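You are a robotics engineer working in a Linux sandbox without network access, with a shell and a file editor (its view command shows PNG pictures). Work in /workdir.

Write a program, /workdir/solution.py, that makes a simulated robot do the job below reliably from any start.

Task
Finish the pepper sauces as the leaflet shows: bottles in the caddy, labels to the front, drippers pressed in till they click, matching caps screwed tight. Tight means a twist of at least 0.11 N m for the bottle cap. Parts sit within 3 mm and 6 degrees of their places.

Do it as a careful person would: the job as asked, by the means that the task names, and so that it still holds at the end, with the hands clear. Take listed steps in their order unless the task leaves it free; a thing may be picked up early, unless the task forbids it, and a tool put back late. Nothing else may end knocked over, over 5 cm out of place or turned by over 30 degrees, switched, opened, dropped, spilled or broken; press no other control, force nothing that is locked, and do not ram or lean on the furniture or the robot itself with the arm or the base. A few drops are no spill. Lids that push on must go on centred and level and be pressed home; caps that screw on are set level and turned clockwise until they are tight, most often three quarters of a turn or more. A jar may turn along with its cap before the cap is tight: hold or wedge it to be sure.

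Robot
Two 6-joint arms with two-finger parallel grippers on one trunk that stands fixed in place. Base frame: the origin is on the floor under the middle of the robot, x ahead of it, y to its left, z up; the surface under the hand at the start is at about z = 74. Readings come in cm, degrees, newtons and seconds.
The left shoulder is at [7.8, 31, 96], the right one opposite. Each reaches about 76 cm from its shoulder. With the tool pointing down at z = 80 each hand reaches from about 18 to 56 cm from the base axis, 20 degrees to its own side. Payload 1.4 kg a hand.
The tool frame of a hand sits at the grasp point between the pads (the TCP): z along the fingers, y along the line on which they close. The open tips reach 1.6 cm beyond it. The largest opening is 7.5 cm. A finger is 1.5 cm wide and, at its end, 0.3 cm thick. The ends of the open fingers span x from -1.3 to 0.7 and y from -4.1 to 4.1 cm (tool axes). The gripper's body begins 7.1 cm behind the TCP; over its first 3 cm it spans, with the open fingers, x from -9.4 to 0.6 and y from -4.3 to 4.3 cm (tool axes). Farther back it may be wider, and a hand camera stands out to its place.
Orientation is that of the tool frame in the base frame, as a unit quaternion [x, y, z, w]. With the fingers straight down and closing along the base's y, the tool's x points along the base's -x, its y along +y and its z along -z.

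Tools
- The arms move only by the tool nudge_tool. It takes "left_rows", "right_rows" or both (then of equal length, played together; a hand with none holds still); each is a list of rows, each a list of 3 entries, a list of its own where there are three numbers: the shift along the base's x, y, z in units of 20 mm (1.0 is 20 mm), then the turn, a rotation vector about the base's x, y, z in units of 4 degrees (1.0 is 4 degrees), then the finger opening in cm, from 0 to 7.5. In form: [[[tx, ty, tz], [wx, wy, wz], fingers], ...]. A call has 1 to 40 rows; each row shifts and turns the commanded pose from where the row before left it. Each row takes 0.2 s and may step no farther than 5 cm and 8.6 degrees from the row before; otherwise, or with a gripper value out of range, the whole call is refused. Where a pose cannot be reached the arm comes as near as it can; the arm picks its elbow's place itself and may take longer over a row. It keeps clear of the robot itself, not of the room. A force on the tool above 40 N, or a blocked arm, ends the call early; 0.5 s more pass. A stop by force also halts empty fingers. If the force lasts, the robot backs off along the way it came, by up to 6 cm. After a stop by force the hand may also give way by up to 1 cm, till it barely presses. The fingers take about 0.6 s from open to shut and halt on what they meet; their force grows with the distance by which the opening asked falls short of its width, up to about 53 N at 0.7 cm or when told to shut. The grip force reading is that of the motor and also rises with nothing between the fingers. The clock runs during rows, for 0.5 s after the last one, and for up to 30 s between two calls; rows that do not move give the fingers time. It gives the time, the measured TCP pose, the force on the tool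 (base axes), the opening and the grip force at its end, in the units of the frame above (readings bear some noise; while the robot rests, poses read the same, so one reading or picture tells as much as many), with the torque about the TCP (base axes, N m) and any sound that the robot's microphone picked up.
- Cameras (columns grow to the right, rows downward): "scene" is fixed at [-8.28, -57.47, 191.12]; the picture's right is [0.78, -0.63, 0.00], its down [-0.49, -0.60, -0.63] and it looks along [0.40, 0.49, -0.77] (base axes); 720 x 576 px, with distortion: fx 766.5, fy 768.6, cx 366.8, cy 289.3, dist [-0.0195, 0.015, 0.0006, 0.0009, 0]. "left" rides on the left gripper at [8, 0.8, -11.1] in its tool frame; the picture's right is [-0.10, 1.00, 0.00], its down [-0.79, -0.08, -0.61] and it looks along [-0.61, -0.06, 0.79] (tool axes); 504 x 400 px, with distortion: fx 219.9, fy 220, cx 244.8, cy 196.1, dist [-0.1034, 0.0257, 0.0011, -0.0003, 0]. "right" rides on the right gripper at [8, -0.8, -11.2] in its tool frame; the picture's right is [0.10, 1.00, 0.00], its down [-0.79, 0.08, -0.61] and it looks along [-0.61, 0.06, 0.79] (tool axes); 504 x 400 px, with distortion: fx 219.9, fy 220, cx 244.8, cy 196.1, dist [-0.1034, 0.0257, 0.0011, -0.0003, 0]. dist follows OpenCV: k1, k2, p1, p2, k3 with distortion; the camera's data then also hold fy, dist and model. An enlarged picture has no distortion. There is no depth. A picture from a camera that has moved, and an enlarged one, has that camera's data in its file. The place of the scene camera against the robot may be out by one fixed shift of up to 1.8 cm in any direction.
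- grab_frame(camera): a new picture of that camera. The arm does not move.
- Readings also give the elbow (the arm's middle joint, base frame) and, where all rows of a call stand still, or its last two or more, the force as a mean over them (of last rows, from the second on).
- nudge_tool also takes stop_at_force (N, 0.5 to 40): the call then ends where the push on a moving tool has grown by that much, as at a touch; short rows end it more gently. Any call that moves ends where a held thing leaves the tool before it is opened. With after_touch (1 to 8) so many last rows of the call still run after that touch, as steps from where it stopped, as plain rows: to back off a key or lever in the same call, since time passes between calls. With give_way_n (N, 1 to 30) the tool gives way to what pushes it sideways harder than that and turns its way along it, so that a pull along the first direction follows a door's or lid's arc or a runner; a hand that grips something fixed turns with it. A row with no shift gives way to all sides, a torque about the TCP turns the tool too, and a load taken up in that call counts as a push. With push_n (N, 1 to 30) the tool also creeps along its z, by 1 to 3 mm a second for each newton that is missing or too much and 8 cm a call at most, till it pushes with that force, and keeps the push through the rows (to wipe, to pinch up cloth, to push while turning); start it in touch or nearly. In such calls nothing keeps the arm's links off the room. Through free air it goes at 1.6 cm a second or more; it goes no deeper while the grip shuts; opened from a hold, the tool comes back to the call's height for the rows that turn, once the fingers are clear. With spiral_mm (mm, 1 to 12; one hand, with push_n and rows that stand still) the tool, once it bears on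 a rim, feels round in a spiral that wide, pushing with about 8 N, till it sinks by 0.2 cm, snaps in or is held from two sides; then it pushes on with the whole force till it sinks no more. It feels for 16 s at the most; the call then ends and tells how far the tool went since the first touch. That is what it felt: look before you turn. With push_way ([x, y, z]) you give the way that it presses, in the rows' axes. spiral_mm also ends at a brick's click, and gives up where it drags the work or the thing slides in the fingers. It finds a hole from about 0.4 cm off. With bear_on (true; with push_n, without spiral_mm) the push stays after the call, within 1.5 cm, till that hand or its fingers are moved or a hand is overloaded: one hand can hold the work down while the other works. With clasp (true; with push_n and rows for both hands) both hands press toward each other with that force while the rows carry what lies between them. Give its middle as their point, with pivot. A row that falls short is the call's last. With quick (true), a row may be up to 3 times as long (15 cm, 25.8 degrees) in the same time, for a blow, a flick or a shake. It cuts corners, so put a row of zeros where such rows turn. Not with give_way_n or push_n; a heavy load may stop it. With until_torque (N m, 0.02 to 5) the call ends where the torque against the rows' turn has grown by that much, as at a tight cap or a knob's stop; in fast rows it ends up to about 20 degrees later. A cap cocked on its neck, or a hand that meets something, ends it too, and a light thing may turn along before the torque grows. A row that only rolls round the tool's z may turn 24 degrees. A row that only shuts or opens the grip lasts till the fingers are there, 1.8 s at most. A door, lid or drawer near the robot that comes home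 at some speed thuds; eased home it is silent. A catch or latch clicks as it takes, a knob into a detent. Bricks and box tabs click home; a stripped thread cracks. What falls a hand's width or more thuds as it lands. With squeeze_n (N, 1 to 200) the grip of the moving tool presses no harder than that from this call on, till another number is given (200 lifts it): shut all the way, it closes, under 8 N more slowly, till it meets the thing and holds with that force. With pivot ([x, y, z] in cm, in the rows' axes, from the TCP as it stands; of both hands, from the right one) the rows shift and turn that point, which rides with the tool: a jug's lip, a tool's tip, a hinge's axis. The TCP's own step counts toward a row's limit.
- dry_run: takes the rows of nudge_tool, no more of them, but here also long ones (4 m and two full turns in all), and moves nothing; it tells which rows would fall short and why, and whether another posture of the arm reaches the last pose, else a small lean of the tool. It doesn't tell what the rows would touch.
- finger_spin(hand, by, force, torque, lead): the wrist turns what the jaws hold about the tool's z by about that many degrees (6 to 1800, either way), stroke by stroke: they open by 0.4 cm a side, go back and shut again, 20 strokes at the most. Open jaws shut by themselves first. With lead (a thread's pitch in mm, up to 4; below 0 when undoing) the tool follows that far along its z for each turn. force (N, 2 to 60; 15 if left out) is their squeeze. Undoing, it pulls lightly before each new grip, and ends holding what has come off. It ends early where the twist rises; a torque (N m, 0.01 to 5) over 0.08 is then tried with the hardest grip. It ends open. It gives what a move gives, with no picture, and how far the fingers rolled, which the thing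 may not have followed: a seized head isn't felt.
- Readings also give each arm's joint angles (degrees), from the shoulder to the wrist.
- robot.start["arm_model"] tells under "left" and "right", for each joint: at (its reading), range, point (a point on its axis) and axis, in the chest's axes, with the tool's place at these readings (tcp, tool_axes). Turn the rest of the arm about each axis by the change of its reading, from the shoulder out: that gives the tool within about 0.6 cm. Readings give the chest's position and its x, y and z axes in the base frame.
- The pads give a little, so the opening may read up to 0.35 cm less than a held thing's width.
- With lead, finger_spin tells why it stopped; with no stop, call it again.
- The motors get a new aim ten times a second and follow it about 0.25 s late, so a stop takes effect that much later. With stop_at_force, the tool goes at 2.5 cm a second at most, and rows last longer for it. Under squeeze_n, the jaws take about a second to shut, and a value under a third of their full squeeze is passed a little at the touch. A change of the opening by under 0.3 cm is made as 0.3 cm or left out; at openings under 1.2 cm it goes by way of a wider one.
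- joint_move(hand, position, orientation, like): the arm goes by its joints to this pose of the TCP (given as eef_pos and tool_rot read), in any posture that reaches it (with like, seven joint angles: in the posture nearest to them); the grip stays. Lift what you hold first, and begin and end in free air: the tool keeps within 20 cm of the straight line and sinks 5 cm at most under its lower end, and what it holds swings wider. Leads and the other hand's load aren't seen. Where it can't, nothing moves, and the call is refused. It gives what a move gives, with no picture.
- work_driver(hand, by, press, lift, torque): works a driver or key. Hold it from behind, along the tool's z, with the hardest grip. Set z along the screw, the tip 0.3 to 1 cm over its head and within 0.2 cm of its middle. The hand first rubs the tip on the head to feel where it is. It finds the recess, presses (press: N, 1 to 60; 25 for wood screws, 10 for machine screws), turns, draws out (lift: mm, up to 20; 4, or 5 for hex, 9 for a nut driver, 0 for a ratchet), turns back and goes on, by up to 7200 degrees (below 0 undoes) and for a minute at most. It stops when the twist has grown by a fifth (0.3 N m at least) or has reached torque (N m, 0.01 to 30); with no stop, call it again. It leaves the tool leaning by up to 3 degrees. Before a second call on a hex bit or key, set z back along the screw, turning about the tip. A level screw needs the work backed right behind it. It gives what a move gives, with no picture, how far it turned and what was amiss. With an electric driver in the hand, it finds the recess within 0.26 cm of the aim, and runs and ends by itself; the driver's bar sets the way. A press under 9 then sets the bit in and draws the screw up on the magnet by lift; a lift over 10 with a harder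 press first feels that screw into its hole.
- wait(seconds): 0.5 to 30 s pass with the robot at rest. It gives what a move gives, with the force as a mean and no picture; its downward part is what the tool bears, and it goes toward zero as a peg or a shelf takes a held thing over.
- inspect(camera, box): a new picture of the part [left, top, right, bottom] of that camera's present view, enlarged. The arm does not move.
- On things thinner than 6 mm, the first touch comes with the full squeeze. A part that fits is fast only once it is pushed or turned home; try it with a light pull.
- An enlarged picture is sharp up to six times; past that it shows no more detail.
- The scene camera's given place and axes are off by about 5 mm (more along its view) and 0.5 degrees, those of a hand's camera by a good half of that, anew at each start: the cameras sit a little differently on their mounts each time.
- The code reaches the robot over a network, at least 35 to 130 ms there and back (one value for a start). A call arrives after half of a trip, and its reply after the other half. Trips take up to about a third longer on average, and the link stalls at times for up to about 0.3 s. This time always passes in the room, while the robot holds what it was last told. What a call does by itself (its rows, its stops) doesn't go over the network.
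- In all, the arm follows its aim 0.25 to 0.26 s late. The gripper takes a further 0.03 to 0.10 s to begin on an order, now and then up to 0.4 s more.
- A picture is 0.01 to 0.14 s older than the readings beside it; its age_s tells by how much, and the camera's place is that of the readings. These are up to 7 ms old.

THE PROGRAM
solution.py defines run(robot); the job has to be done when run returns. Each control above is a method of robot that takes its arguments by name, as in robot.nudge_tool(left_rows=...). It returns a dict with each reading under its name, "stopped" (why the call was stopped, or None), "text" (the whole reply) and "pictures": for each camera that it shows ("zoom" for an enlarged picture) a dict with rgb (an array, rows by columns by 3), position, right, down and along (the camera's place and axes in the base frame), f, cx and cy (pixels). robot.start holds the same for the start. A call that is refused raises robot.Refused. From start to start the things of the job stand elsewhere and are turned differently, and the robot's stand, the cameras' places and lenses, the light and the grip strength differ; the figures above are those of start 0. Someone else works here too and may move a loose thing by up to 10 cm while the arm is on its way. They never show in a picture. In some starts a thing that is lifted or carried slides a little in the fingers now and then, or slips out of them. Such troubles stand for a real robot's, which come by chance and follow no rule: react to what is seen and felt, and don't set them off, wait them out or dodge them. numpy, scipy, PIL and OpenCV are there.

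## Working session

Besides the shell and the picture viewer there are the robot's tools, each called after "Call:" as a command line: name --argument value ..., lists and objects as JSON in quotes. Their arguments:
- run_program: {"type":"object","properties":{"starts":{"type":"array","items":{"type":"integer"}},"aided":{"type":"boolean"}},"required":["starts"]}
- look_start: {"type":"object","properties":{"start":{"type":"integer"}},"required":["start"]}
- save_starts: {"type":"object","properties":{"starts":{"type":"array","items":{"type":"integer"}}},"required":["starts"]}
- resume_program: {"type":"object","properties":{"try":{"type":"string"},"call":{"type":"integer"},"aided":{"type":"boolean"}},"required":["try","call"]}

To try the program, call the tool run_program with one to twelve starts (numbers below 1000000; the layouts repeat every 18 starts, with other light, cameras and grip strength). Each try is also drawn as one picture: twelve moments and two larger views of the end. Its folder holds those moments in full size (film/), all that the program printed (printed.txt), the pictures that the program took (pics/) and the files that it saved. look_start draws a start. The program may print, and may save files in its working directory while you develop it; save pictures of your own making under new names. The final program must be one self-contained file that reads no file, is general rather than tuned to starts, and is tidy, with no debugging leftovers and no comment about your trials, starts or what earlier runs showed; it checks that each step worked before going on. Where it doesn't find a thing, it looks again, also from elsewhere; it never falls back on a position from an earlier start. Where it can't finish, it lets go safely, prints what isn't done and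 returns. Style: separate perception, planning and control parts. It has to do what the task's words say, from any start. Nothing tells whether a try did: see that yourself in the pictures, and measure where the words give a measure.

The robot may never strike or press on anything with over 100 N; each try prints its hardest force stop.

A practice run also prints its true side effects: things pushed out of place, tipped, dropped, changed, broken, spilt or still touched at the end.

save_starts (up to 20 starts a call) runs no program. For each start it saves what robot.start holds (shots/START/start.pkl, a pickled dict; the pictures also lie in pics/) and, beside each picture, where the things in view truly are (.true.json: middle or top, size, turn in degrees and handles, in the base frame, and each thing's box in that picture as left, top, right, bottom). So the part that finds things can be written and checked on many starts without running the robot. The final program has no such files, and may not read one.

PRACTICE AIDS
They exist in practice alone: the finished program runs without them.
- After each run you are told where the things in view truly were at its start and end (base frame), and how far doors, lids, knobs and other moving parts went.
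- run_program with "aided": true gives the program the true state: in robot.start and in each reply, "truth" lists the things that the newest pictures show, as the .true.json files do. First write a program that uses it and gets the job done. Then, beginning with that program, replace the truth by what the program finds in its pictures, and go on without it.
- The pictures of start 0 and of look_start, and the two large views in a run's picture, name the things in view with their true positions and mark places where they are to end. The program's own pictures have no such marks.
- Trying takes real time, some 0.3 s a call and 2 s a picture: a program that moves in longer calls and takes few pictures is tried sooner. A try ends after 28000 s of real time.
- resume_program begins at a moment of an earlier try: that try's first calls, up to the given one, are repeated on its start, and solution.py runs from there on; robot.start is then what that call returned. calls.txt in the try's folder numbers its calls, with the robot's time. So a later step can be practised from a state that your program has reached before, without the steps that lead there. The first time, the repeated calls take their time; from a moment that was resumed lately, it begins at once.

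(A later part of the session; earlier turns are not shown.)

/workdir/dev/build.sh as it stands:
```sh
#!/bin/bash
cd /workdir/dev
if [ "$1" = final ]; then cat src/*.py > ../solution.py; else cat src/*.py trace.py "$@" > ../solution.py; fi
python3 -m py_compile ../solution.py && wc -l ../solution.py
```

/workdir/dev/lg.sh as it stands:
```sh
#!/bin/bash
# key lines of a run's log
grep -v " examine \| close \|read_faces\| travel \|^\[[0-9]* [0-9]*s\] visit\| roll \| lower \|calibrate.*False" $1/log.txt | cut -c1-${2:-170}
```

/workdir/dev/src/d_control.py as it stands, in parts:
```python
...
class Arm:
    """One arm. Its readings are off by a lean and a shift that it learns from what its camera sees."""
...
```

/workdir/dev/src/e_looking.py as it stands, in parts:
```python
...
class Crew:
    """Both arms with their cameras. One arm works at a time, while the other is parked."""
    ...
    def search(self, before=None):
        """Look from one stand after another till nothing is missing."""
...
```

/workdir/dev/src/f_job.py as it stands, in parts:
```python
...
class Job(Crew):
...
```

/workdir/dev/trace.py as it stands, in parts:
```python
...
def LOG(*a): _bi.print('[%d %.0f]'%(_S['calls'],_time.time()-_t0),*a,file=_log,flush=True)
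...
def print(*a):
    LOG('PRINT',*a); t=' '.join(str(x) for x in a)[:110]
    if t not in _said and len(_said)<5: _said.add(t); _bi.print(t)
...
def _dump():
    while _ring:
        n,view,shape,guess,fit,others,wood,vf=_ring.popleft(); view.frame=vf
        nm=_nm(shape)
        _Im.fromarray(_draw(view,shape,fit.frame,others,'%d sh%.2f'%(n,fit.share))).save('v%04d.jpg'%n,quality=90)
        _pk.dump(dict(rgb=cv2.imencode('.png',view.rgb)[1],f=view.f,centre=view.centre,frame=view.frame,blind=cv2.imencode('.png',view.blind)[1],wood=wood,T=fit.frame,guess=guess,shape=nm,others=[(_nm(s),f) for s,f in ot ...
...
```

View /tmp/sheet.png

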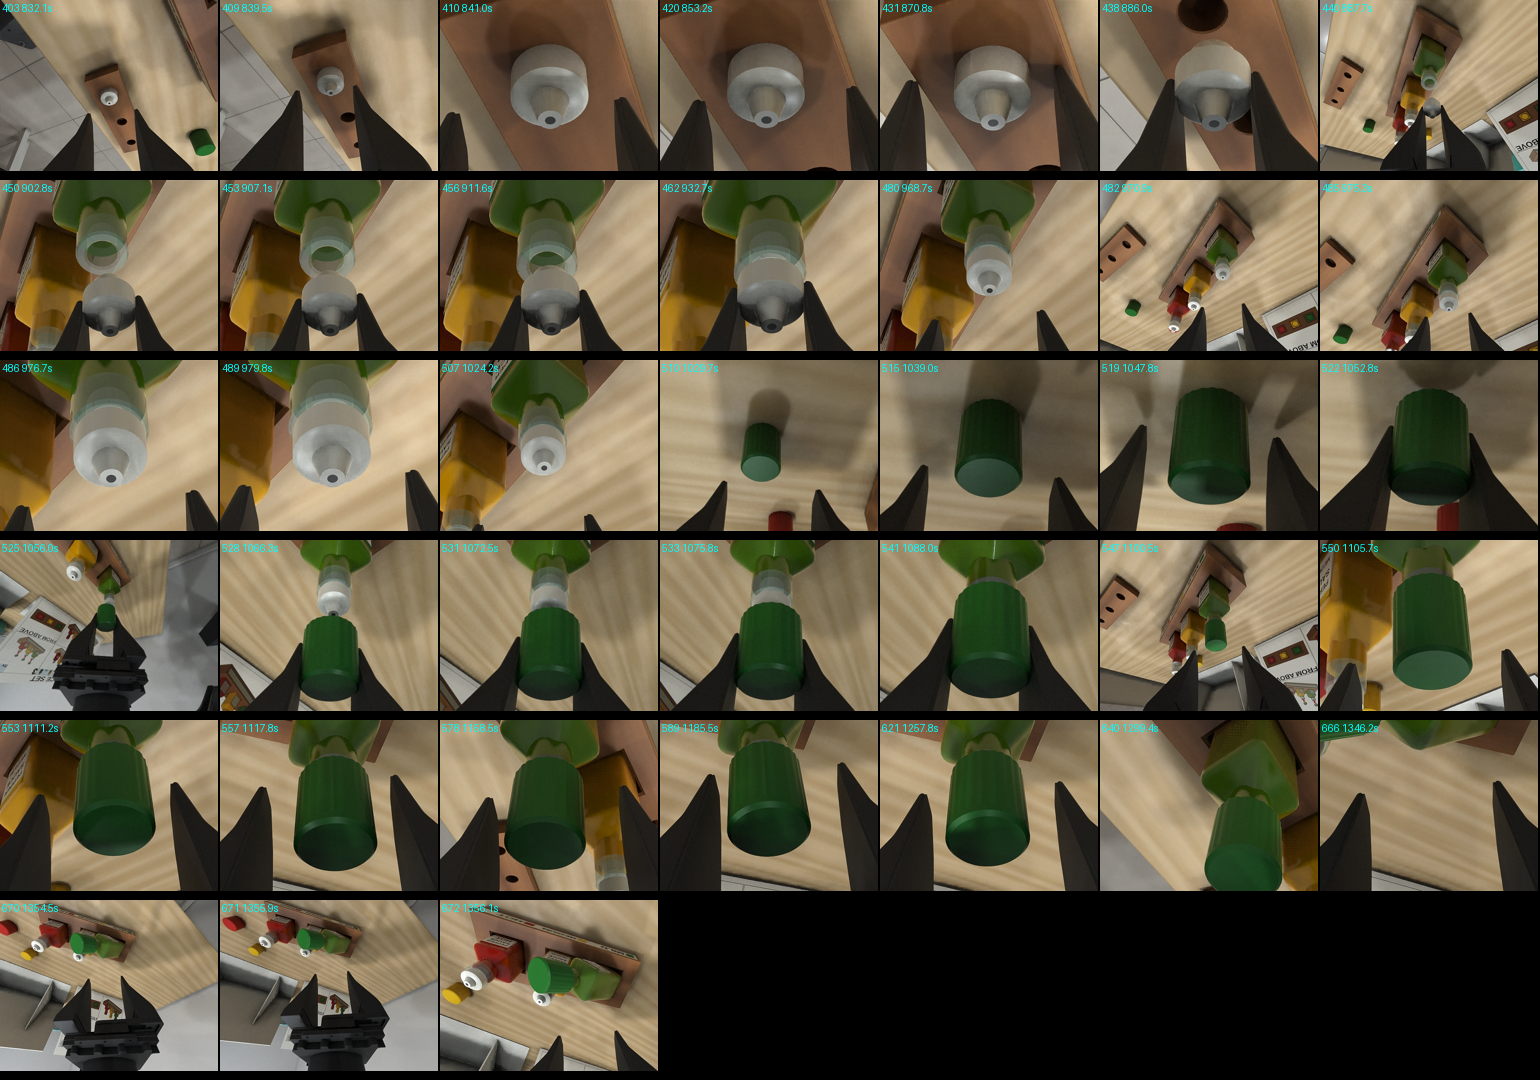

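```bash
cd /workdir/runs; python3 - <<'E'
import glob,re
d='047_start185'
C=[l.split() for l in open(d+'/calls.txt')]
ins=[c for c in C if c[3]=='inspect']
fs=sorted(int(re.search(r'(\d+)_zoom',f)[1]) for f in glob.glob(d+'/pics/*_zoom.png'))
print(len(ins),len(fs))
m=dict(zip(fs,ins))
for n in (550,553,557,578,589,621,640,666,670): print(n,m[n])
a=int(m[589][0]); b=int(m[670][0])
print(' '.join('%s:%.1f%s'%(c[0],float(c[1])-float(p[1]),c[3][0]) for p,c in zip(C[a-2:b],C[a-1:b])))
E
cd ../dev; cat >> trace.py <<'E'
_sd=Arm.send
def _send(s,aims,*a,**k):
    j0=s.joints; r=_sd(s,aims,*a,**k)
    if aims and np.abs(aims[-1]-s.joints).max()>4 and not s.snapped or np.abs(s.lead).max()>6: LOG('    LAG',s.side,'from',j0.round(0),'aim',aims[-1].round(0) if aims else '','got',s.joints.round(0),'F',s.force,'tw',s.twist,s.stopped,[l for l in _S['text'].split('\n') if not re.match(r'(left|right|clock|chest)',l)][:3])
    return r
Arm.send=_send
import re
_tk2=Arm.take
def _take2(s,reply): _S['text']=reply['text']; _tk2(s,reply)
Arm.take=_take2
E
cat > exp_stop.py <<'E'


class _Stop(Exception): pass
_rec3=Job.recover; _cnt=_co.Counter()
def _recover3(self,t):
    _cnt[str(t)]+=1
    if _cnt[str(t)]>3 or 'not found' in str(t): LOG('STOP',t); _dump(); raise _Stop()
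    return _rec3(self,t)
Job.recover=_recover3
_do=Job.do
def _do2(s):
    try: return _do(s)
    except _Stop: return ['stopped for study']
Job.do=_do2
_sv=Crew.survey
def _sv2(s):
    global ALL
    ALL=True; _sv(s); ALL=False
Job.survey=_sv2
E
./build.sh exp_stop.py
```

```text
423 423
550 ['498', '1006.1', 's', 'inspect']
553 ['501', '1011.6', 's', 'inspect']
557 ['504', '1018.4', 's', 'inspect']
578 ['525', '1056.0', 's', 'inspect']
589 ['535', '1078.2', 's', 'inspect']
621 ['566', '1136.4', 's', 'inspect']
640 ['585', '1168.6', 's', 'inspect']
666 ['610', '1226.7', 's', 'inspect']
670 ['614', '1232.6', 's', 'inspect']
535:0.1i 536:1.9n 537:1.5n 538:1.4n 539:1.5n 540:1.8n 541:1.7n 542:1.8n 543:1.9n 544:2.6n 545:2.5n 546:1.9n 547:1.8n 548:1.9n 549:1.8n 550:1.5n 551:1.8n 552:1.9n 553:1.8n 554:1.5n 555:1.8n 556:1.9n 557:1.4n 558:1.5n 559:1.6n 560:6.9n 561:1.7n 562:2.1n 563:1.7n 564:1.5n 565:1.4n 566:0.2i 567:1.8n 568:2.7n 569:1.8n 570:1.5n 571:1.8n 572:1.9n 573:1.4n 574:1.9n 575:1.8n 576:1.8n 577:1.9n 578:1.8n 579:1.9n 580:1.4n 581:1.9n 582:1.9n 583:1.6n 584:1.3n 585:0.1i 586:8.1n 587:2.9n 588:4.0n 589:1.9n 590:1.8n 591:1.9n 592:1.8n 593:1.9n 594:1.9n 595:1.8n 596:1.9n 597:1.8n 598:1.9n 599:1.6n 600:1.7n 601:7.6n 602:2.5n 603:1.6n 604:1.5n 605:1.9n 606:1.6n 607:1.5n 608:1.4n 609:1.5n 610:0.1i 611:1.9n 612:2.4n 613:1.5n 614:0.1i
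2503 ../solution.py
```

Call:
run_program --starts '[185,190,181,182,186,192]' --aided true

```text
start 185: the program ran to its end; ended at 1981 s after 1007 calls; force stops 0; side effects: none; picture: runs/048_start185/film.png
truly, at the start (base frame, cm): sauce caddy middle [54.4, -4.7, 76.0], turned -117.0 degrees; pepper sauce bottle middle [56.8, 16.8, 79.9], turned -69.0 degrees; pepper sauce bottle middle [52.1, 27.3, 79.9], turned 18.0 degrees; pepper sauce bottle middle [48.9, 12.3, 79.9], turned 169.0 degrees; dripper middle [34.8, -14.9, 76.0], turned -94.0 degrees; bottle cap middle [44.4, -30.1, 75.7], turned -98.0 degrees; dripper middle [34.5, -19.9, 76.0], turned -94.0 degrees; bottle cap middle [62.0, -22.2, 75.7], turned -60.0 degrees; dripper middle [34.2, -24.9, 76.0], turned -94.0 degrees; bottle cap middle [56.2, -27.0, 75.7], turned 62.0 degrees; measuring cup middle [40.0, -66.0, 93.6], turned -90.0 degrees; rice jar middle [51.5, -68.0, 99.2], turned -80.0 degrees; lid middle [51.5, -68.0, 107.7], turned -80.0 degrees; dripper rest middle [34.5, -19.9, 74.8], turned -94.0 degrees
truly, at the end (base frame, cm): sauce caddy middle [55.8, -4.5, 76.0], turned -111.0 degrees; pepper sauce bottle middle [58.4, 2.5, 80.9], turned -112.0 degrees; pepper sauce bottle middle [55.7, -4.5, 80.9], turned -113.0 degrees; pepper sauce bottle middle [53.0, -11.6, 80.9], turned -111.0 degrees; dripper middle [58.4, 2.5, 87.3], turned -67.0 degrees; bottle cap middle [58.4, 2.5, 87.3], turned -77.0 degrees; dripper middle [55.7, -4.5, 87.3], turned -84.0 degrees; bottle cap middle [55.7, -4.5, 87.3], turned -53.0 degrees; dripper middle [53.0, -11.6, 87.3], turned -94.0 degrees; bottle cap middle [53.0, -11.6, 87.3], turned 60.0 degrees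; dripper rest middle [34.7, -20.1, 74.8], turned -92.0 degrees; measuring cup middle [40.0, -66.0, 93.6], turned -90.0 degrees
Starting over: a pose is out of the left arm's reach
The pepper sauces are finished.
wall 2309 cpu 157 fits 223

start 190: the program ran to its end; ended at 77 s after 77 calls; force stops 0; side effects: none; picture: runs/048_start190/film.png
truly, at the start (base frame, cm): sauce caddy middle [38.6, 0.4, 76.0], turned -122.0 degrees; pepper sauce bottle middle [48.6, 16.8, 79.9], turned -62.0 degrees; pepper sauce bottle middle [41.7, 32.3, 79.9], turned -3.0 degrees; pepper sauce bottle middle [38.0, 19.3, 79.9], turned -22.0 degrees; dripper middle [33.6, -19.1, 76.0], turned -119.0 degrees; bottle cap middle [46.5, -32.9, 75.7], turned 74.0 degrees; dripper middle [31.2, -23.5, 76.0], turned -119.0 degrees; bottle cap middle [45.5, -21.2, 75.7], turned -55.0 degrees; dripper middle [28.7, -27.9, 76.0], turned -119.0 degrees; bottle cap middle [57.0, -24.6, 75.7], turned -92.0 degrees; dripper rest middle [31.2, -23.5, 74.8], turned -119.0 degrees; measuring cup middle [30.0, -61.0, 93.6], turned -90.0 degrees; rice jar middle [41.5, -63.0, 99.2], turned -80.0 degrees; leaflet middle [67.4, 28.7, 87.3], turned -83.0 degrees; leaflet middle [71.6, -22.0, 87.3], turned 90.0 degrees
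truly, at the end (base frame, cm): sauce caddy middle [38.6, 0.4, 76.0], turned -122.0 degrees; pepper sauce bottle middle [48.6, 16.8, 79.9], turned -62.0 degrees; pepper sauce bottle middle [41.7, 32.3, 79.9], turned -3.0 degrees; pepper sauce bottle middle [38.0, 19.3, 79.9], turned -22.0 degrees; dripper middle [33.6, -19.1, 76.0], turned -119.0 degrees; bottle cap middle [46.5, -32.9, 75.7], turned 74.0 degrees; dripper middle [31.2, -23.5, 76.0], turned -119.0 degrees; bottle cap middle [45.5, -21.2, 75.7], turned -55.0 degrees; dripper middle [28.7, -27.9, 76.0], turned -119.0 degrees; bottle cap middle [57.0, -24.6, 75.7], turned -92.0 degrees; measuring cup middle [30.0, -61.0, 93.6], turned -90.0 degrees; dripper rest middle [31.2, -23.5, 74.8], turned -119.0 degrees; lid middle [41.5, -63.0, 107.7], turned -80.0 degrees; rice jar middle [41.5, -63.0, 99.2], turned -80.0 degrees; rice cooker heat dial middle [52.3, -70.0, 96.2], turned to 210.0 degrees (shut 210.0, open 0.0); leaflet middle [67.4, 28.7, 87.3], turned -83.0 degrees
truly, parts that move: rice cooker heat dial turns from 210 (shut) to 0 (open) degrees: 210 at the start, 210 to 210 on the way, 210 at the end
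Starting over: not found: green bottle
Not done: stopped for study
wall 117 cpu 22 fits 43

start 181: the program ran to its end; ended at 1887 s after 982 calls; force stops 0; side effects: none; picture: runs/048_start181/film.png
truly, at the start (base frame, cm): sauce caddy middle [54.8, -4.7, 76.0], turned -77.0 degrees; pepper sauce bottle middle [58.6, 14.8, 79.9], turned -61.0 degrees; pepper sauce bottle middle [48.7, 25.9, 79.9], turned 36.0 degrees; pepper sauce bottle middle [50.2, 11.6, 79.9], turned 0.0 degrees; dripper middle [36.8, -25.4, 76.0], turned -98.0 degrees; bottle cap middle [63.5, -27.9, 75.7], turned -71.0 degrees; dripper middle [36.1, -30.4, 76.0], turned -98.0 degrees; bottle cap middle [67.4, -19.6, 75.7], turned -108.0 degrees; dripper middle [35.4, -35.3, 76.0], turned -98.0 degrees; bottle cap middle [55.0, -30.6, 75.7], turned 28.0 degrees; dripper rest middle [36.1, -30.4, 74.8], turned -98.0 degrees; measuring cup middle [40.0, -66.0, 93.6], turned -90.0 degrees
truly, at the end (base frame, cm): sauce caddy middle [56.0, -4.9, 76.0], turned -95.0 degrees; pepper sauce bottle middle [56.5, 2.6, 80.9], turned -95.0 degrees; pepper sauce bottle middle [56.0, -4.9, 80.9], turned -97.0 degrees; pepper sauce bottle middle [55.3, -12.4, 80.9], turned -95.0 degrees; bottle cap middle [56.5, 2.6, 87.3], turned -24.0 degrees; bottle cap middle [56.0, -4.9, 87.3], turned -105.0 degrees; bottle cap middle [55.3, -12.4, 87.3], turned 8.0 degrees; dripper rest middle [36.2, -30.4, 74.8], turned -97.0 degrees; measuring cup middle [40.0, -66.0, 93.6], turned -90.0 degrees
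Starting over: the red bottle stands elsewhere than planned for
Starting over: the dripper stands elsewhere than planned for
The pepper sauces are finished.
wall 2216 cpu 168 fits 230

start 182: the program ran to its end; ended at 1651 s after 898 calls; force stops 0; side effects: none; picture: runs/048_start182/film.png
truly, at the start (base frame, cm): sauce caddy middle [44.1, 3.1, 76.0], turned -82.0 degrees; pepper sauce bottle middle [53.9, 20.7, 79.9], turned -107.0 degrees; pepper sauce bottle middle [34.4, 43.4, 79.9], turned 8.0 degrees; pepper sauce bottle middle [31.2, 15.7, 79.9], turned 115.0 degrees; dripper middle [36.0, -14.9, 76.0], turned -77.0 degrees; bottle cap middle [38.5, -35.2, 75.7], turned 87.0 degrees; dripper middle [37.2, -19.8, 76.0], turned -77.0 degrees; bottle cap middle [57.7, -13.0, 75.7], turned -68.0 degrees; dripper middle [38.3, -24.7, 76.0], turned -77.0 degrees; bottle cap middle [56.7, -24.6, 75.7], turned -64.0 degrees; dripper rest middle [37.2, -19.8, 74.8], turned -77.0 degrees; measuring cup middle [30.0, -56.0, 93.6], turned -90.0 degrees
truly, at the end (base frame, cm): sauce caddy middle [43.6, 1.4, 76.0], turned -70.0 degrees; pepper sauce bottle middle [41.0, 8.5, 80.9], turned -73.0 degrees; pepper sauce bottle middle [43.6, 1.4, 80.9], turned -72.0 degrees; pepper sauce bottle middle [46.2, -5.6, 80.9], turned -72.0 degrees; dripper middle [41.0, 8.5, 87.3], turned -58.0 degrees; bottle cap middle [41.0, 8.5, 87.3], turned 129.0 degrees; dripper middle [43.6, 1.4, 87.3], turned -146.0 degrees; bottle cap middle [43.6, 1.4, 87.3], turned -39.0 degrees; dripper middle [46.2, -5.6, 87.3], turned -146.0 degrees; bottle cap middle [46.2, -5.6, 87.3], turned -29.0 degrees; measuring cup middle [30.0, -56.0, 93.6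], turned -90.0 degrees; dripper rest middle [36.8, -19.9, 74.8], turned -77.0 degrees; rice jar middle [41.5, -58.0, 99.2], turned -80.0 degrees; lid middle [41.5, -58.0, 107.7], turned -80.0 degrees; rice cooker heat dial middle [52.3, -65.0, 96.2], turned to 210.0 degrees (shut 210.0, open 0.0)
truly, parts that move: rice cooker heat dial turns from 210 (shut) to 0 (open) degrees: 210 at the start, 210 to 210 on the way, 210 at the end
Starting over: the dripper stands elsewhere than planned for
The pepper sauces are finished.
wall 1951 cpu 141 fits 212

start 186: the program ran to its end; ended at 1590 s after 868 calls; force stops 0; side effects: none; picture: runs/048_start186/film.png
truly, at the start (base frame, cm): sauce caddy middle [35.2, 5.5, 76.0], turned -69.0 degrees; pepper sauce bottle middle [49.8, 19.5, 79.9], turned -41.0 degrees; pepper sauce bottle middle [37.6, 36.2, 79.9], turned -53.0 degrees; pepper sauce bottle middle [22.0, 11.9, 79.9], turned -103.0 degrees; dripper middle [20.6, -19.7, 76.0], turned -55.0 degrees; bottle cap middle [41.4, -31.2, 75.7], turned -146.0 degrees; dripper middle [23.5, -23.8, 76.0], turned -55.0 degrees; bottle cap middle [32.7, -23.2, 75.7], turned 95.0 degrees; dripper middle [26.4, -27.9, 76.0], turned -55.0 degrees; bottle cap middle [34.6, -14.4, 75.7], turned -95.0 degrees; dripper rest middle [23.5, -23.8, 74.8], turned -55.0 degrees; leaflet middle [66.6, -17.0, 87.3], turned 90.0 degrees; leaflet middle [65.0, 28.6, 87.3], turned -92.0 degrees
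truly, at the end (base frame, cm): sauce caddy middle [35.2, 5.5, 76.0], turned -69.0 degrees; pepper sauce bottle middle [32.5, 12.5, 80.9], turned -72.0 degrees; pepper sauce bottle middle [35.2, 5.5, 80.9], turned -72.0 degrees; pepper sauce bottle middle [37.9, -1.5, 80.9], turned -71.0 degrees; dripper middle [37.9, -1.5, 87.3], turned -74.0 degrees; bottle cap middle [32.5, 12.5, 87.3], turned -68.0 degrees; dripper middle [35.2, 5.5, 87.3], turned 58.0 degrees; bottle cap middle [35.2, 5.5, 87.3], turned 146.0 degrees; dripper middle [32.5, 12.5, 87.3], turned 77.0 degrees; bottle cap middle [37.9, -1.5, 87.3], turned -82.0 degrees; measuring cup middle [25.0, -56.0, 93.6], turned -90.0 degrees; dripper rest middle [24.3, -23.2, 74.8], turned -58.0 degrees; rice jar middle [36.5, -58.0, 99.2], turned -80.0 degrees; rice cooker heat dial middle [47.3, -65.0, 96.2], turned to 210.0 degrees (shut 210.0, open 0.0); leaflet middle [65.0, 28.6, 87.3], turned -92.0 degrees
truly, parts that move: rice cooker heat dial turns from 210 (shut) to 0 (open) degrees: 210 at the start, 210 to 210 on the way, 210 at the end
Starting over: the red bottle is not where it was
Starting over: the green bottle stands elsewhere than planned for
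Starting over: the dripper rest is not where it was
The pepper sauces are finished.
wall 1972 cpu 136 fits 228

start 192: the program ran to its end; ended at 1726 s after 950 calls; force stops 0; side effects: none; picture: runs/048_start192/film.png
truly, at the start (base frame, cm): sauce caddy middle [46.6, -5.2, 76.0], turned -117.0 degrees; pepper sauce bottle middle [47.9, 16.6, 79.9], turned -90.0 degrees; pepper sauce bottle middle [49.5, 23.1, 79.9], turned 61.0 degrees; pepper sauce bottle middle [32.8, 9.7, 79.9], turned 41.0 degrees; dripper middle [32.1, -16.7, 76.0], turned -127.0 degrees; bottle cap middle [43.0, -44.3, 75.7], turned -55.0 degrees; dripper middle [29.1, -20.7, 76.0], turned -127.0 degrees; bottle cap middle [42.0, -27.5, 75.7], turned -4.0 degrees; dripper middle [26.1, -24.8, 76.0], turned -127.0 degrees; bottle cap middle [49.4, -25.2, 75.7], turned -93.0 degrees; dripper rest middle [29.1, -20.7, 74.8], turned -127.0 degrees; leaflet middle [71.6, -27.0, 87.3], turned 90.0 degrees
truly, at the end (base frame, cm): sauce caddy middle [49.2, -4.6, 76.0], turned -111.0 degrees; pepper sauce bottle middle [51.9, 2.4, 80.9], turned -111.0 degrees; pepper sauce bottle middle [49.2, -4.6, 80.9], turned -114.0 degrees; pepper sauce bottle middle [46.4, -11.6, 80.9], turned -113.0 degrees; dripper middle [49.2, -4.6, 87.3], turned 50.0 degrees; bottle cap middle [51.9, 2.4, 87.3], turned -40.0 degrees; dripper middle [51.9, 2.4, 87.3], turned -169.0 degrees; bottle cap middle [49.2, -4.6, 87.3], turned 41.0 degrees; dripper middle [46.4, -11.6, 87.3], turned 126.0 degrees; bottle cap middle [46.4, -11.6, 87.3], turned -51.0 degrees; dripper rest middle [29.5, -20.6, 74.8], turned -126.0 degrees; measuring cup middle [30.0, -66.0, 93.6],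 turned -90.0 degrees; rice jar middle [41.5, -68.0, 99.2], turned -80.0 degrees
Starting over: the red cap has been moved
The pepper sauces are finished.
wall 2082 cpu 143 fits 218
```

```bash
cd /workdir/runs; grep -c LAG 048_*/log.txt; grep LAG 048_*/log.txt | cut -c1-330 | head -20; echo; grep -v "read_faces\|travel" 048_start190/log.txt | cut -c1-190 | head -50
```

```text
048_start181/log.txt:11
048_start182/log.txt:10
048_start185/log.txt:13
048_start186/log.txt:9
048_start190/log.txt:0
048_start192/log.txt:21
048_start181/log.txt:[344 788]     LAG right from [ 40.  40.  72.  70.  92. -98.] aim [ 40.  44.  75.  70.  88. -98.] got [ 40.  40.  72.  70.  92. -98.] F [ 0.1  1.2 14.2] tw 0.01 None []
048_start181/log.txt:[628 1429]     LAG left from [ 38.  50.  54.  73.  80. -58.] aim [35. 48. 57. 73. 99. 70.] got [ 36.  50.  53.  76. 100.  70.] F [-2.1  0.3 -1. ] tw -0.01 None []
048_start181/log.txt:[678 1534]     LAG left from [ 38.  50.  55.  68.  84. -26.] aim [ 39.  48.  59.  67.  83. -39.] got [ 38.  50.  54.  70.  82. -38.] F [-2.5  2.8 -0.6] tw 0.03 None []
048_start181/log.txt:[679 1537]     LAG left from [ 38.  50.  54.  70.  82. -38.] aim [ 39.  48.  59.  69.  81. -50.] got [ 39.  50.  54.  71.  80. -50.] F [-3.7  3.3 -0.2] tw 0.08 None []
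048_start181/log.txt:[680 1540]     LAG left from [ 39.  50.  54.  71.  80. -50.] aim [ 40.  48.  59.  70.  80. -58.] got [ 39.  50.  53.  73.  80. -58.] F [-2.4  2.  -0.1] tw 0.04 None []
048_start181/log.txt:[681 1542]     LAG left from [ 39.  50.  53.  73.  80. -58.] aim [ 39.  50.  53.  73.  80. -58.] got [ 39.  53.  46.  78.  79. -58.] F [-5.8  4.3 -3.7] tw 0.02 None []
048_start181/log.txt:[682 1544]     LAG left from [ 39.  53.  46.  78.  79. -58.] aim  got [ 39.  53.  46.  78.  80. -58.] F [-0.9 -0.2  0.2] tw 0.0 None []
048_start181/log.txt:[696 1583]     LAG left from [ 38.  50.  55.  69.  82. -35.] aim [ 39.  48.  59.  68.  82. -47.] got [ 38.  50.  55.  70.  81. -46.] F [-4.4  3.7 -4. ] tw 0.07 None []
048_start181/log.txt:[697 1586]     LAG left from [ 38.  50.  55.  70.  81. -46.] aim [ 40.  48.  59.  69.  80. -58.] got [ 39.  49.  55.  72.  80. -58.] F [-3.7  3.7 -3.7] tw 0.06 None []
048_start181/log.txt:[698 1588]     LAG left from [ 39.  49.  55.  72.  80. -58.] aim [ 39.  49.  55.  72.  80. -58.] got [ 38.  52.  50.  76.  80. -58.] F [-4.   4.5 -3.5] tw -0.01 None []
048_start181/log.txt:[968 2185]     LAG left from [ 54.  47.  91.  16. 123.  50.] aim [ 52.  50.  87.  15. 127.  49.] got [ 54.  49.  88.  19. 122.  49.] F [-8.6  3.2  1.1] tw 0.09 None []
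048_start182/log.txt:[222 482]     LAG left from [55. 70. 26. 75. 97. 82.] aim [59. 65. 39. 59. 89. -6.] got [59. 62. 43. 56. 91. -5.] F [-2.8  4.9 -0.2] tw 0.04 None []
048_start182/log.txt:[261 556]     LAG left from [34. 29. 88. 46. 88. -9.] aim [34. 33. 91. 49. 89. -9.] got [34. 29. 88. 46. 88. -9.] F [ 0.3 -0.8 12. ] tw -0.01 None []
048_start182/log.txt:[262 558]     LAG left from [34. 29. 88. 46. 88. -9.] aim [34. 34. 91. 49. 89. -9.] got [34. 29. 88. 46. 88. -9.] F [ 0.5  0.1 14.8] tw -0.02 None []
048_start182/log.txt:[263 560]     LAG left from [34. 29. 88. 46. 88. -9.] aim [34. 35. 92. 50. 89. -9.] got [34. 29. 88. 46. 88. -9.] F [ 1.7 -1.5 18.2] tw 0.01 None []
048_start182/log.txt:[264 561]     LAG left from [34. 29. 88. 46. 88. -9.] aim [34. 35. 93. 50. 89. -9.] got [34. 29. 89. 46. 88. -9.] F [ 1.9 -0.9 21.1] tw -0.03 None []
048_start182/log.txt:[265 563]     LAG left from [34. 29. 89. 46. 88. -9.] aim [34. 36. 93. 50. 89. -9.] got [34. 29. 89. 46. 88. -9.] F [ 1.1 -1.6 22.9] tw 0.02 None ['heard: snap']
048_start182/log.txt:[306 647]     LAG right from [30. 51. 52. 69. 87. -7.] aim [30. 56. 54. 68. 87. -7.] got [30. 51. 52. 69. 87. -7.] F [ 2.2  0.3 13.4] tw 0.04 None []
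048_start182/log.txt:[307 649]     LAG right from [30. 51. 52. 69. 87. -7.] aim [30. 57. 55. 68. 87. -7.] got [30. 51. 52. 68. 87. -7.] F [ 0.3  1.1 13.9] tw 0.02 None []
048_start182/log.txt:[308 650]     LAG right from [30. 51. 52. 68. 87. -7.] aim [30. 58. 55. 68. 87. -7.] got [30. 51. 52. 68. 87. -7.] F [-0.5 -0.1 17.3] tw 0.01 None ['heard: snap']

[1 1]     calibrate left False [-0.22  0.04  0.32] [1, 1] ['inf', 'inf']
[3 4]     calibrate right False [0. 0. 0.] [0, 1] ['inf']
[5 7]     calibrate left False [-0.22  0.04  0.32] [2, 2] ['0.0799', '0.0005']
[6 8]     calibrate right False [-0.18  0.15  0.28] [1, 2] ['inf', '0.0001']
[9 12]   v1 examine l caddy r8.0 sc 1.00 sh 0.88 n 296 at [35.89  0.44 72.41] moved [ 1.2   0.78 -1.59] yaw 56.5 tilt 4.4 err [0. 0. 0. 0. 0. 0.]
[10 15]   v2 examine l caddy r0.6 sc 1.00 sh 0.98 n 539 at [35.91  0.43 72.4 ] moved [ 0.02 -0.01 -0.01] yaw 56.3 tilt 4.2 err [0. 0. 0. 0. 0. 0.]
[11 16]   v3 examine l yellow bottle r5.0 sc 0.93 sh 0.97 n 154 at [42.57 32.   72.98] moved [ 1.44 -0.09 -1.02] yaw 86.2 tilt 1.4 err [-0.9 -3.9 -0.1 -0.   0.   0.5]
[12 17]   v4 examine l yellow bottle r0.6 sc 0.93 sh 0.90 n 252 at [42.41 31.96 73.28] moved [-0.16 -0.04  0.3 ] yaw 85.6 tilt 0.9 err [-0.9 -3.9 -0.1 -0.   0.   0.5]
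[13 19]   v5 examine l red bottle r5.0 sc 0.99 sh 0.92 n 133 at [38.58 18.91 73.53] moved [ 1.29 -0.71 -0.47] yaw 65.5 tilt 0.7 err [-0.5 -4.4 -0.1 -0.   0.   0.8]
[14 21]   v6 examine l red bottle r0.6 sc 1.00 sh 0.85 n 218 at [38.43 19.   73.86] moved [-0.15  0.1   0.33] yaw 65.2 tilt 0.4 err [-0.5 -4.4 -0.1 -0.   0.   0.8]
[15 23]   v7 examine l dripper rest r8.0 sc 0.75 sh 0.65 n 33 at [ 33.46 -18.59  73.83] moved [-0.25  0.03 -0.17] yaw 65.1 tilt 0.9 err [-0.6 -4.4 -0.1 -0.   0.   0.8]
[16 24]   v8 examine l dripper rest r0.6 sc 0.79 sh 0.51 n 39 at [ 33.49 -18.75  73.82] moved [ 0.03 -0.16 -0.  ] yaw 65.9 tilt 1.0 err [-0.6 -4.4 -0.1 -0.   0.   0.8]
[17 25]   v9 examine l green cap r5.0 sc 0.70 sh 0.67 n 52 at [49.   17.22 74.65] moved [-0.13 -0.64  0.65] yaw 0.0 tilt 0.2 err [-0.6 -4.4 -0.1 -0.   0.   0.8]
[18 26]   v10 examine l green cap r0.6 sc 0.68 sh 0.69 n 64 at [49.2  17.16 74.59] moved [ 0.2  -0.06 -0.06] yaw 0.0 tilt 1.1 err [-0.6 -4.4 -0.1 -0.   0.   0.8]
[19 27]   v11 examine l yellow cap r5.0 sc 1.00 sh 0.98 n 138 at [ 44.68 -21.96  74.16] moved [-0.37  0.28  0.16] yaw 0.0 tilt 0.2 err [-0.7 -4.4 -0.1 -0.   0.   0.8]
[20 28]   v12 examine l yellow cap r0.6 sc 0.99 sh 0.97 n 171 at [ 44.64 -21.89  74.21] moved [-0.04  0.07  0.05] yaw 0.0 tilt 0.1 err [-0.7 -4.4 -0.1 -0.   0.   0.8]
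[21 30]   v13 examine l red cap r5.0 sc 1.00 sh 0.96 n 129 at [ 56.17 -25.62  74.02] moved [-0.53  0.33  0.02] yaw -0.0 tilt 0.1 err [-0.6 -4.3 -0.1 -0.   0.   0.8]
[22 31]   v14 examine l red cap r0.6 sc 1.00 sh 0.97 n 138 at [ 56.1  -25.5   74.09] moved [-0.06  0.12  0.07] yaw -0.0 tilt 0.2 err [-0.6 -4.3 -0.1 -0.   0.   0.8]
[24 34]     calibrate left True [-0.22  0.04  0.33] [3, 2] ['0.0008', '0.0005']
[26 36]   v15 examine l green bottle r5.0 sc 0.90 sh 0.95 n 158 at [49.99 17.34 73.55] moved [-1.86 -0.15 -0.45] yaw 26.4 tilt 0.9 err [-0.5 -4.3 -0.1 -0.   0.   0.8]
[27 37]   v16 examine l green bottle r0.6 sc 0.92 sh 0.88 n 230 at [49.65 17.34 73.89] moved [-0.34 -0.    0.33] yaw 24.5 tilt 0.7 err [-0.5 -4.3 -0.1 -0.   0.   0.8]
[28 38]   v17 examine l dripper rest r8.0 sc 1.00 sh 0.96 n 90 at [ 30.72 -22.48  73.99] moved [-1.49 -2.95 -0.01] yaw 59.1 tilt 0.3 err [-0.5 -4.3 -0.1 -0.   0.   0.8]
[29 39]   v18 examine l dripper rest r0.6 sc 0.99 sh 0.98 n 125 at [ 30.76 -22.51  73.96] moved [ 0.04 -0.03 -0.03] yaw 59.1 tilt 0.3 err [-0.5 -4.3 -0.1 -0.   0.   0.8]
[29 39]     shows_drippers True
[32 44]   v19 examine l green bottle r5.0 sc 0.91 sh 0.90 n 138 at [49.47 16.44 73.11] moved [-1.55  0.77 -0.89] yaw 28.0 tilt 1.2 err [-0.5 -4.3 -0.1 -0.   0.   0.8]
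[33 44]   v20 examine l green bottle r0.6 sc 0.91 sh 0.86 n 197 at [49.38 16.5  73.25] moved [-0.09  0.06  0.14] yaw 25.7 tilt 1.0 err [-0.5 -4.3 -0.1 -0.   0.   0.8]
[37 48]   v21 examine r green bottle r5.0 sc 0.99 sh 0.92 n 166 at [48.92 18.38 74.01] moved [-2.01 -2.9   0.01] yaw 31.9 tilt 0.7 err [0. 0. 0. 0. 0. 0.]
[38 49]   v22 examine r green bottle r0.6 sc 0.99 sh 0.91 n 250 at [48.7  18.04 74.23] moved [-0.22 -0.33  0.22] yaw 32.7 tilt 0.9 err [0. 0. 0. 0. 0. 0.]
[39 51]   v23 examine r green bottle r5.0 sc 0.47 sh 0.34 n 53 at [ 45.45 -32.67  72.56] moved [ 1.98 -0.83 -1.44] yaw 84.9 tilt 1.2 err [0. 0. 0. 0. 0. 0.]
[40 53]   v24 examine r green bottle r0.6 sc 0.48 sh 0.23 n 65 at [ 45.43 -32.57  72.68] moved [-0.03  0.1   0.12] yaw 87.5 tilt 1.3 err [0. 0. 0. 0. 0. 0.]
[42 57]     calibrate right True [-0.19  0.15  0.28] [2, 3] ['0.0011', '0.0001']
[44 59]   v25 examine r green bottle r5.0 sc 0.98 sh 0.90 n 139 at [48.52 17.94 73.47] moved [-1.58 -1.86 -0.53] yaw 29.4 tilt 1.3 err [0. 0. 0. 0. 0. 0.]
[45 61]   v26 examine r green bottle r0.6 sc 0.98 sh 0.85 n 208 at [48.4  17.85 73.54] moved [-0.12 -0.09  0.07] yaw 29.7 tilt 1.5 err [0. 0. 0. 0. 0. 0.]
[46 64]   v27 examine r green bottle r5.0 sc 0.33 sh 0.29 n 50 at [ 41.36 -29.98  73.55] moved [-1.69 -0.2  -0.45] yaw 66.9 tilt 1.6 err [0. 0. 0. 0. 0. 0.]
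[49 69]   v28 examine r green bottle r5.0 sc 0.99 sh 0.86 n 158 at [48.76 17.95 73.83] moved [-2.08 -3.28 -0.17] yaw 32.3 tilt 0.8 err [0. 0. 0. 0. 0. 0.]
[50 72]   v29 examine r green bottle r0.6 sc 0.99 sh 0.83 n 226 at [48.58 17.7  73.95] moved [-0.18 -0.25  0.12] yaw 32.2 tilt 1.0 err [0. 0. 0. 0. 0. 0.]
[51 73]   v30 examine r green bottle r5.0 sc 0.39 sh 0.27 n 41 at [ 44.14 -33.16  73.47] moved [ 0.93 -1.15 -0.53] yaw 74.6 tilt 0.6 err [0. 0. 0. 0. 0. 0.]
[54 77]   v31 examine l green bottle r5.0 sc 0.97 sh 0.93 n 141 at [49.81 16.68 73.17] moved [-0.91  0.3  -0.83] yaw 26.5 tilt 0.9 err [-0.5 -4.3 -0.1 -0.   0.   0.8]
[55 79]   v32 examine l green bottle r0.6 sc 0.97 sh 0.92 n 224 at [49.71 16.74 73.33] moved [-0.1   0.05  0.17] yaw 26.6 tilt 0.7 err [-0.5 -4.3 -0.1 -0.   0.   0.8]
[58 83]   v33 examine l green bottle r5.0 sc 0.95 sh 0.86 n 143 at [49.88 17.58 73.79] moved [-2.06 -0.81 -0.21] yaw 28.2 tilt 1.3 err [-0.5 -4.3 -0.1 -0.   0.   0.8]
[59 86]   v34 examine l green bottle r0.6 sc 0.96 sh 0.80 n 208 at [50.09 17.49 73.85] moved [ 0.21 -0.09  0.05] yaw 24.7 tilt 0.2 err [-0.5 -4.3 -0.1 -0.   0.   0.8]
[62 91]   v35 examine l green bottle r5.0 sc 0.90 sh 0.95 n 151 at [49.14 16.45 73.14] moved [-1.18  0.75 -0.86] yaw 26.6 tilt 1.1 err [-0.5 -4.3 -0.1 -0.   0.   0.8]
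[63 93]   v36 examine l green bottle r0.6 sc 0.90 sh 0.90 n 234 at [49.02 16.51 73.28] moved [-0.12  0.06  0.13] yaw 26.8 tilt 1.0 err [-0.5 -4.3 -0.1 -0.   0.   0.8]
[67 99]   v37 examine r green bottle r5.0 sc 0.99 sh 0.94 n 138 at [48.27 18.36 73.91] moved [-1.5  -2.71 -0.09] yaw 32.4 tilt 1.0 err [0. 0. 0. 0. 0. 0.]
[68 100]   v38 examine r green bottle r0.6 sc 0.99 sh 0.97 n 225 at [48.33 18.36 73.97] moved [0.06 0.   0.06] yaw 33.2 tilt 1.0 err [0. 0. 0. 0. 0. 0.]
[69 102]   v39 examine r green bottle r5.0 sc 0.48 sh 0.30 n 44 at [ 44.   -32.39  74.17] moved [-0.19 -1.36  0.17] yaw 74.0 tilt 4.3 err [0. 0. 0. 0. 0. 0.]
[70 104]   v40 examine r green bottle r0.6 sc 0.50 sh 0.26 n 56 at [ 44.34 -32.42  73.76] moved [ 0.34 -0.03 -0.41] yaw 72.8 tilt 4.0 err [0. 0. 0. 0. 0. 0.]
[73 108]   v41 examine r green bottle r5.0 sc 0.96 sh 0.96 n 166 at [48.36 17.62 72.87] moved [ 1.59  0.81 -1.13] yaw 29.9 tilt 2.5 err [0. 0. 0. 0. 0. 0.]
[74 110]   v42 examine r green bottle r0.6 sc 0.96 sh 0.83 n 226 at [48.02 17.38 73.24] moved [-0.34 -0.24  0.37] yaw 29.9 tilt 2.0 err [0. 0. 0. 0. 0. 0.]
[77 117]   v43 examine r green bottle r5.0 sc 0.43 sh 0.37 n 57 at [ 43.91 -32.77  72.8 ] moved [-0.07 -0.79 -1.2 ] yaw -3.1 tilt 2.2 err [0. 0. 0. 0. 0. 0.]
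```

```bash
cd /workdir/runs; ../dev/lg.sh 048_start185 230 | grep -B12 -A6 "RECOVER" | head -50; ../dev/lg.sh 048_start185 200 | grep -A14 "stroke" | head -60
```

```text
[496 1095]     grip (0, 25) -> 2.85 at [45.7 -0.  88.4] h33 t10
[507 1133]     sweep 33 0 6 5 1 4 4 -3 3 5 4 7 miss [ 0.2   0.12 -0.85  0.36 -0.42  0.05] F [-4.5  3.6  0.5]
[509 1137]     grip (5.2,) -> 5.24 at [45.4 -0.6 88.6] h-97 t10
[515 1150]     grip (0, 25) -> 2.91 at [45.8  0.  88.2] h35 t11
[526 1180]     LAG left from [ 39.  55.  42.  71.  83. -37.] aim [ 40.  53.  48.  69.  82. -49.] got [ 39.  56.  41.  73.  81. -49.] F [-2.1  0.7 -0.6] tw 0.07 None []
[527 1183]     LAG left from [ 39.  56.  41.  73.  81. -49.] aim [ 40.  53.  48.  70.  81. -57.] got [ 40.  56.  41.  75.  81. -56.] F [-4.5  3.7 -3.2] tw 0.08 None []
[527 1183]     sweep 33 1 2 5 -1 2 0 -1 7 0 5 4 7 miss [ 0.12  0.2  -1.39  0.26 -1.   -0.07] F [-4.5  3.7 -3.2]
[528 1186]     LAG left from [ 40.  56.  41.  75.  81. -56.] aim [ 40.  56.  41.  75.  81. -56.] got [ 40.  60.  31.  81.  81. -56.] F [-5.3  3.6 -3.3] tw -0.01 None []
[529 1187]     LAG left from [ 40.  60.  31.  81.  81. -56.] aim  got [ 40.  61.  29.  80.  80. -57.] F [ 1.7 -1.2  0.8] tw 0.01 None []
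[529 1187]     grip (5.2,) -> 5.21 at [46.2 -1.2 89.8] h-97 t11
[530 1188]     settle missed [ -3.21   3.48  -3.69  -3.17  11.31 129.95]
[531 1190] PRINT Starting over: a pose is out of the left arm's reach
[531 1190] RECOVER a pose is out of the left arm's reach ['attempt:2304', 'set_cap:2223', 'tighten:2254', 'reach:1643', 'line:1592', 'run:1575']
[535 1196] set_cap green
[535 1196] tighten green cap
[535 1196]     stroke right t20 96 -36
[555 1236]     sweep 33 3 4 3 2 4 8 4 4 5 5 5 miss [-0.05 -0.06 -0.05 -0.22  0.22 -0.11] F [-3.8 -4.2 -0.6]
[559 1245]     grip (0, 25) -> 2.89 at [45.3 -0.2 88.3] h96 t20
[571 1280]     sweep 33 1 0 1 8 0 1 -1 1 3 3 2 -2 miss [-0.04  0.04 -0.62  0.09  1.06 -0.82] F [-1.6 -3.   2. ]
[454 1026]     stroke left t10 35 -97
[476 1066]     sweep 33 5 3 2 4 6 2 6 1 0 4 1 miss [ 0.03  0.14 -1.37  0.5  -0.05  0.02] F [0.  0.4 0.3]
[485 1077]     settle missed [ 0.    0.01 -0.05 -0.83 -2.33  0.3 ]
[496 1095]     grip (0, 25) -> 2.85 at [45.7 -0.  88.4] h33 t10
[507 1133]     sweep 33 0 6 5 1 4 4 -3 3 5 4 7 miss [ 0.2   0.12 -0.85  0.36 -0.42  0.05] F [-4.5  3.6  0.5]
[509 1137]     grip (5.2,) -> 5.24 at [45.4 -0.6 88.6] h-97 t10
[515 1150]     grip (0, 25) -> 2.91 at [45.8  0.  88.2] h35 t11
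[526 1180]     LAG left from [ 39.  55.  42.  71.  83. -37.] aim [ 40.  53.  48.  69.  82. -49.] got [ 39.  56.  41.  73.  81. -49.] F [-2.1  0.7 -0.6] tw 0.07 None []
[527 1183]     LAG left from [ 39.  56.  41.  73.  81. -49.] aim [ 40.  53.  48.  70.  81. -57.] got [ 40.  56.  41.  75.  81. -56.] F [-4.5  3.7 -3.2] tw 0.08 None []
[527 1183]     sweep 33 1 2 5 -1 2 0 -1 7 0 5 4 7 miss [ 0.12  0.2  -1.39  0.26 -1.   -0.07] F [-4.5  3.7 -3.2]
[528 1186]     LAG left from [ 40.  56.  41.  75.  81. -56.] aim [ 40.  56.  41.  75.  81. -56.] got [ 40.  60.  31.  81.  81. -56.] F [-5.3  3.6 -3.3] tw -0.01 None []
[529 1187]     LAG left from [ 40.  60.  31.  81.  81. -56.] aim  got [ 40.  61.  29.  80.  80. -57.] F [ 1.7 -1.2  0.8] tw 0.01 None []
[529 1187]     grip (5.2,) -> 5.21 at [46.2 -1.2 89.8] h-97 t11
[530 1188]     settle missed [ -3.21   3.48  -3.69  -3.17  11.31 129.95]
[531 1190] PRINT Starting over: a pose is out of the left arm's reach
--
[535 1196]     stroke right t20 96 -36
[555 1236]     sweep 33 3 4 3 2 4 8 4 4 5 5 5 miss [-0.05 -0.06 -0.05 -0.22  0.22 -0.11] F [-3.8 -4.2 -0.6]
[559 1245]     grip (0, 25) -> 2.89 at [45.3 -0.2 88.3] h96 t20
[571 1280]     sweep 33 1 0 1 8 0 1 -1 1 3 3 2 -2 miss [-0.04  0.04 -0.62  0.09  1.06 -0.82] F [-1.6 -3.   2. ]
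[573 1284]     grip (5.2,) -> 5.17 at [45.7 -0.4 88. ] h-35 t21
[576 1292]     grip (0, 25) -> 2.87 at [45.3 -0.1 88.2] h96 t20
[587 1327]     sweep 33 4 1 1 5 0 0 -1 0 1 5 1 miss [-0.13  0.3  -0.71  0.23  1.03 -0.31] F [-3.2 -3.1  2.1]
[589 1331]     grip (5.2,) -> 5.24 at [45.9 -0.6 88.1] h-36 t21
[592 1340]     grip (0, 25) -> 2.93 at [45.4 -0.3 88. ] h96 t20
[603 1372]     sweep 33 1 0 4 6 1 -1 0 2 2 0 4 miss [ 0.02  0.17 -0.61 -0.31  0.48 -0.47] F [-4.3 -2.9  1.6]
[605 1376]     grip (5.2,) -> 5.21 at [45.8 -0.4 88. ] h-36 t20
[612 1389]     grip (0, 25) -> 2.85 at [45.2 -0.2 88. ] h98 t19
[622 1418]     sweep 18 -1 3 5 10 14 14 16 18 17 38 miss [-0.02 -0.16 -0.68 -0.37  0.62 -2.95] F [-1.5 -1.   4.9]
[624 1421]     grip (5.2,) -> 5.15 at [45.6 -0.1 88. ] h27 t21
[626 1424]     tighten TURNED 732
--
[663 1505]     stroke right t10 91 -41
[683 1539]     sweep 33 6 3 0 1 4 5 3 3 2 7 3 miss [-0.35 -0.    0.03 -0.7   0.6   0.08] F [ 3.5  1.9 -0.3]
[694 1558]     settle missed [ 0.03  0.07  0.13 -0.23  2.05 -0.56]
[703 1568]     settle missed [ 0.06 -0.01  0.2  -0.23  2.11 -1.28]
[704 1571]     grip (0, 25) -> 2.94 at [ 48.3 -14.9  88.2] h92 t10
[717 1615]     sweep 33 2 5 7 8 5 1 3 1 -1 7 2 -0 3 miss [-0.04  0.15 -0.27 -0.11  0.44 -0.49] F [0.6 0.1 3. ]
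[719 1619]     grip (5.2,) -> 5.21 at [ 48.8 -15.5  87.7] h-40 t10
[724 1631]     grip (0, 25) -> 2.85 at [ 48.4 -14.8  88.3] h93 t10
[736 1671]     sweep 33 -1 6 8 6 5 5 3 2 2 3 1 5 miss [ 0.01  0.17 -0.6   0.63  0.63 -0.94] F [0.7 0.6 4.9]
[738 1674]     grip (5.2,) -> 5.24 at [ 49.1 -15.3  88.2] h-40 t11
[741 1682]     grip (0, 25) -> 2.91 at [ 48.3 -14.7  88.3] h92 t10
[754 1718]     sweep 33 0 3 7 7 4 4 2 3 4 8 2 0 3 miss [-0.08  0.26 -0.7   0.39  0.74 -0.44] F [2.  1.3 7.4]
[756 1722]     grip (5.2,) -> 5.21 at [ 49.2 -15.4  88.2] h-40 t11
[760 1731]     grip (0, 25) -> 2.89 at [ 48.4 -14.8  88.2] h92 t10
[772 1764]     sweep 33 -3 -1 6 6 1 2 7 2 3 1 -1 2 miss [ 0.    0.14 -0.62  0.32  0.52 -0.69] F [3.  1.1 9.9]
--
[838 1919]     stroke right t10 101 -31
[859 1948]     sweep 33 1 2 -1 0 5 7 7 3 6 6 3 miss [ 0.15 -0.05  0.75  0.3  -0.84 -0.45] F [ 3.2  1.9 -0.4]
[870 1964]     grip (0, 25) -> 2.93 at [46.8 -7.5 88.1] h100 t10
[882 1998]     sweep 33 6 4 6 7 3 -3 0 -2 3 0 -3 6 miss [-0.04  0.08 -0.3   0.58  0.13 -0.34] F [1.  0.3 3.7]
[884 2001]     grip (5.2,) -> 5.21 at [47.6 -7.8 88.1] h-31 t10
[889 2012]     grip (0, 25) -> 2.87 at [46.8 -7.5 88.2] h102 t10
[901 2043]     sweep 33 2 0 6 7 4 0 -5 -3 1 -3 3 6 miss [ 0.08  0.03 -0.42  0.81 -0.3  -0.3 ] F [-3.  -2.4  0.6]
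[903 2047]     grip (5.2,) -> 5.17 at [47.7 -7.7 88.7] h-31 t10
[907 2056]     grip (0, 25) -> 2.87 at [46.8 -7.4 88.1] h99 t10
[919 2087]     sweep 33 5 4 7 5 2 0 0 -3 -1 -1 -1 5 miss [ 0.01  0.09 -0.36  0.87 -0.06 -0.16] F [ 0.4  0.5 -0.1]
[921 2090]     grip (5.2,) -> 5.17 at [47.6 -7.7 88.7] h-31 t10
[926 2099]     grip (0, 25) -> 2.93 at [46.7 -7.4 88.2] h102 t10
```

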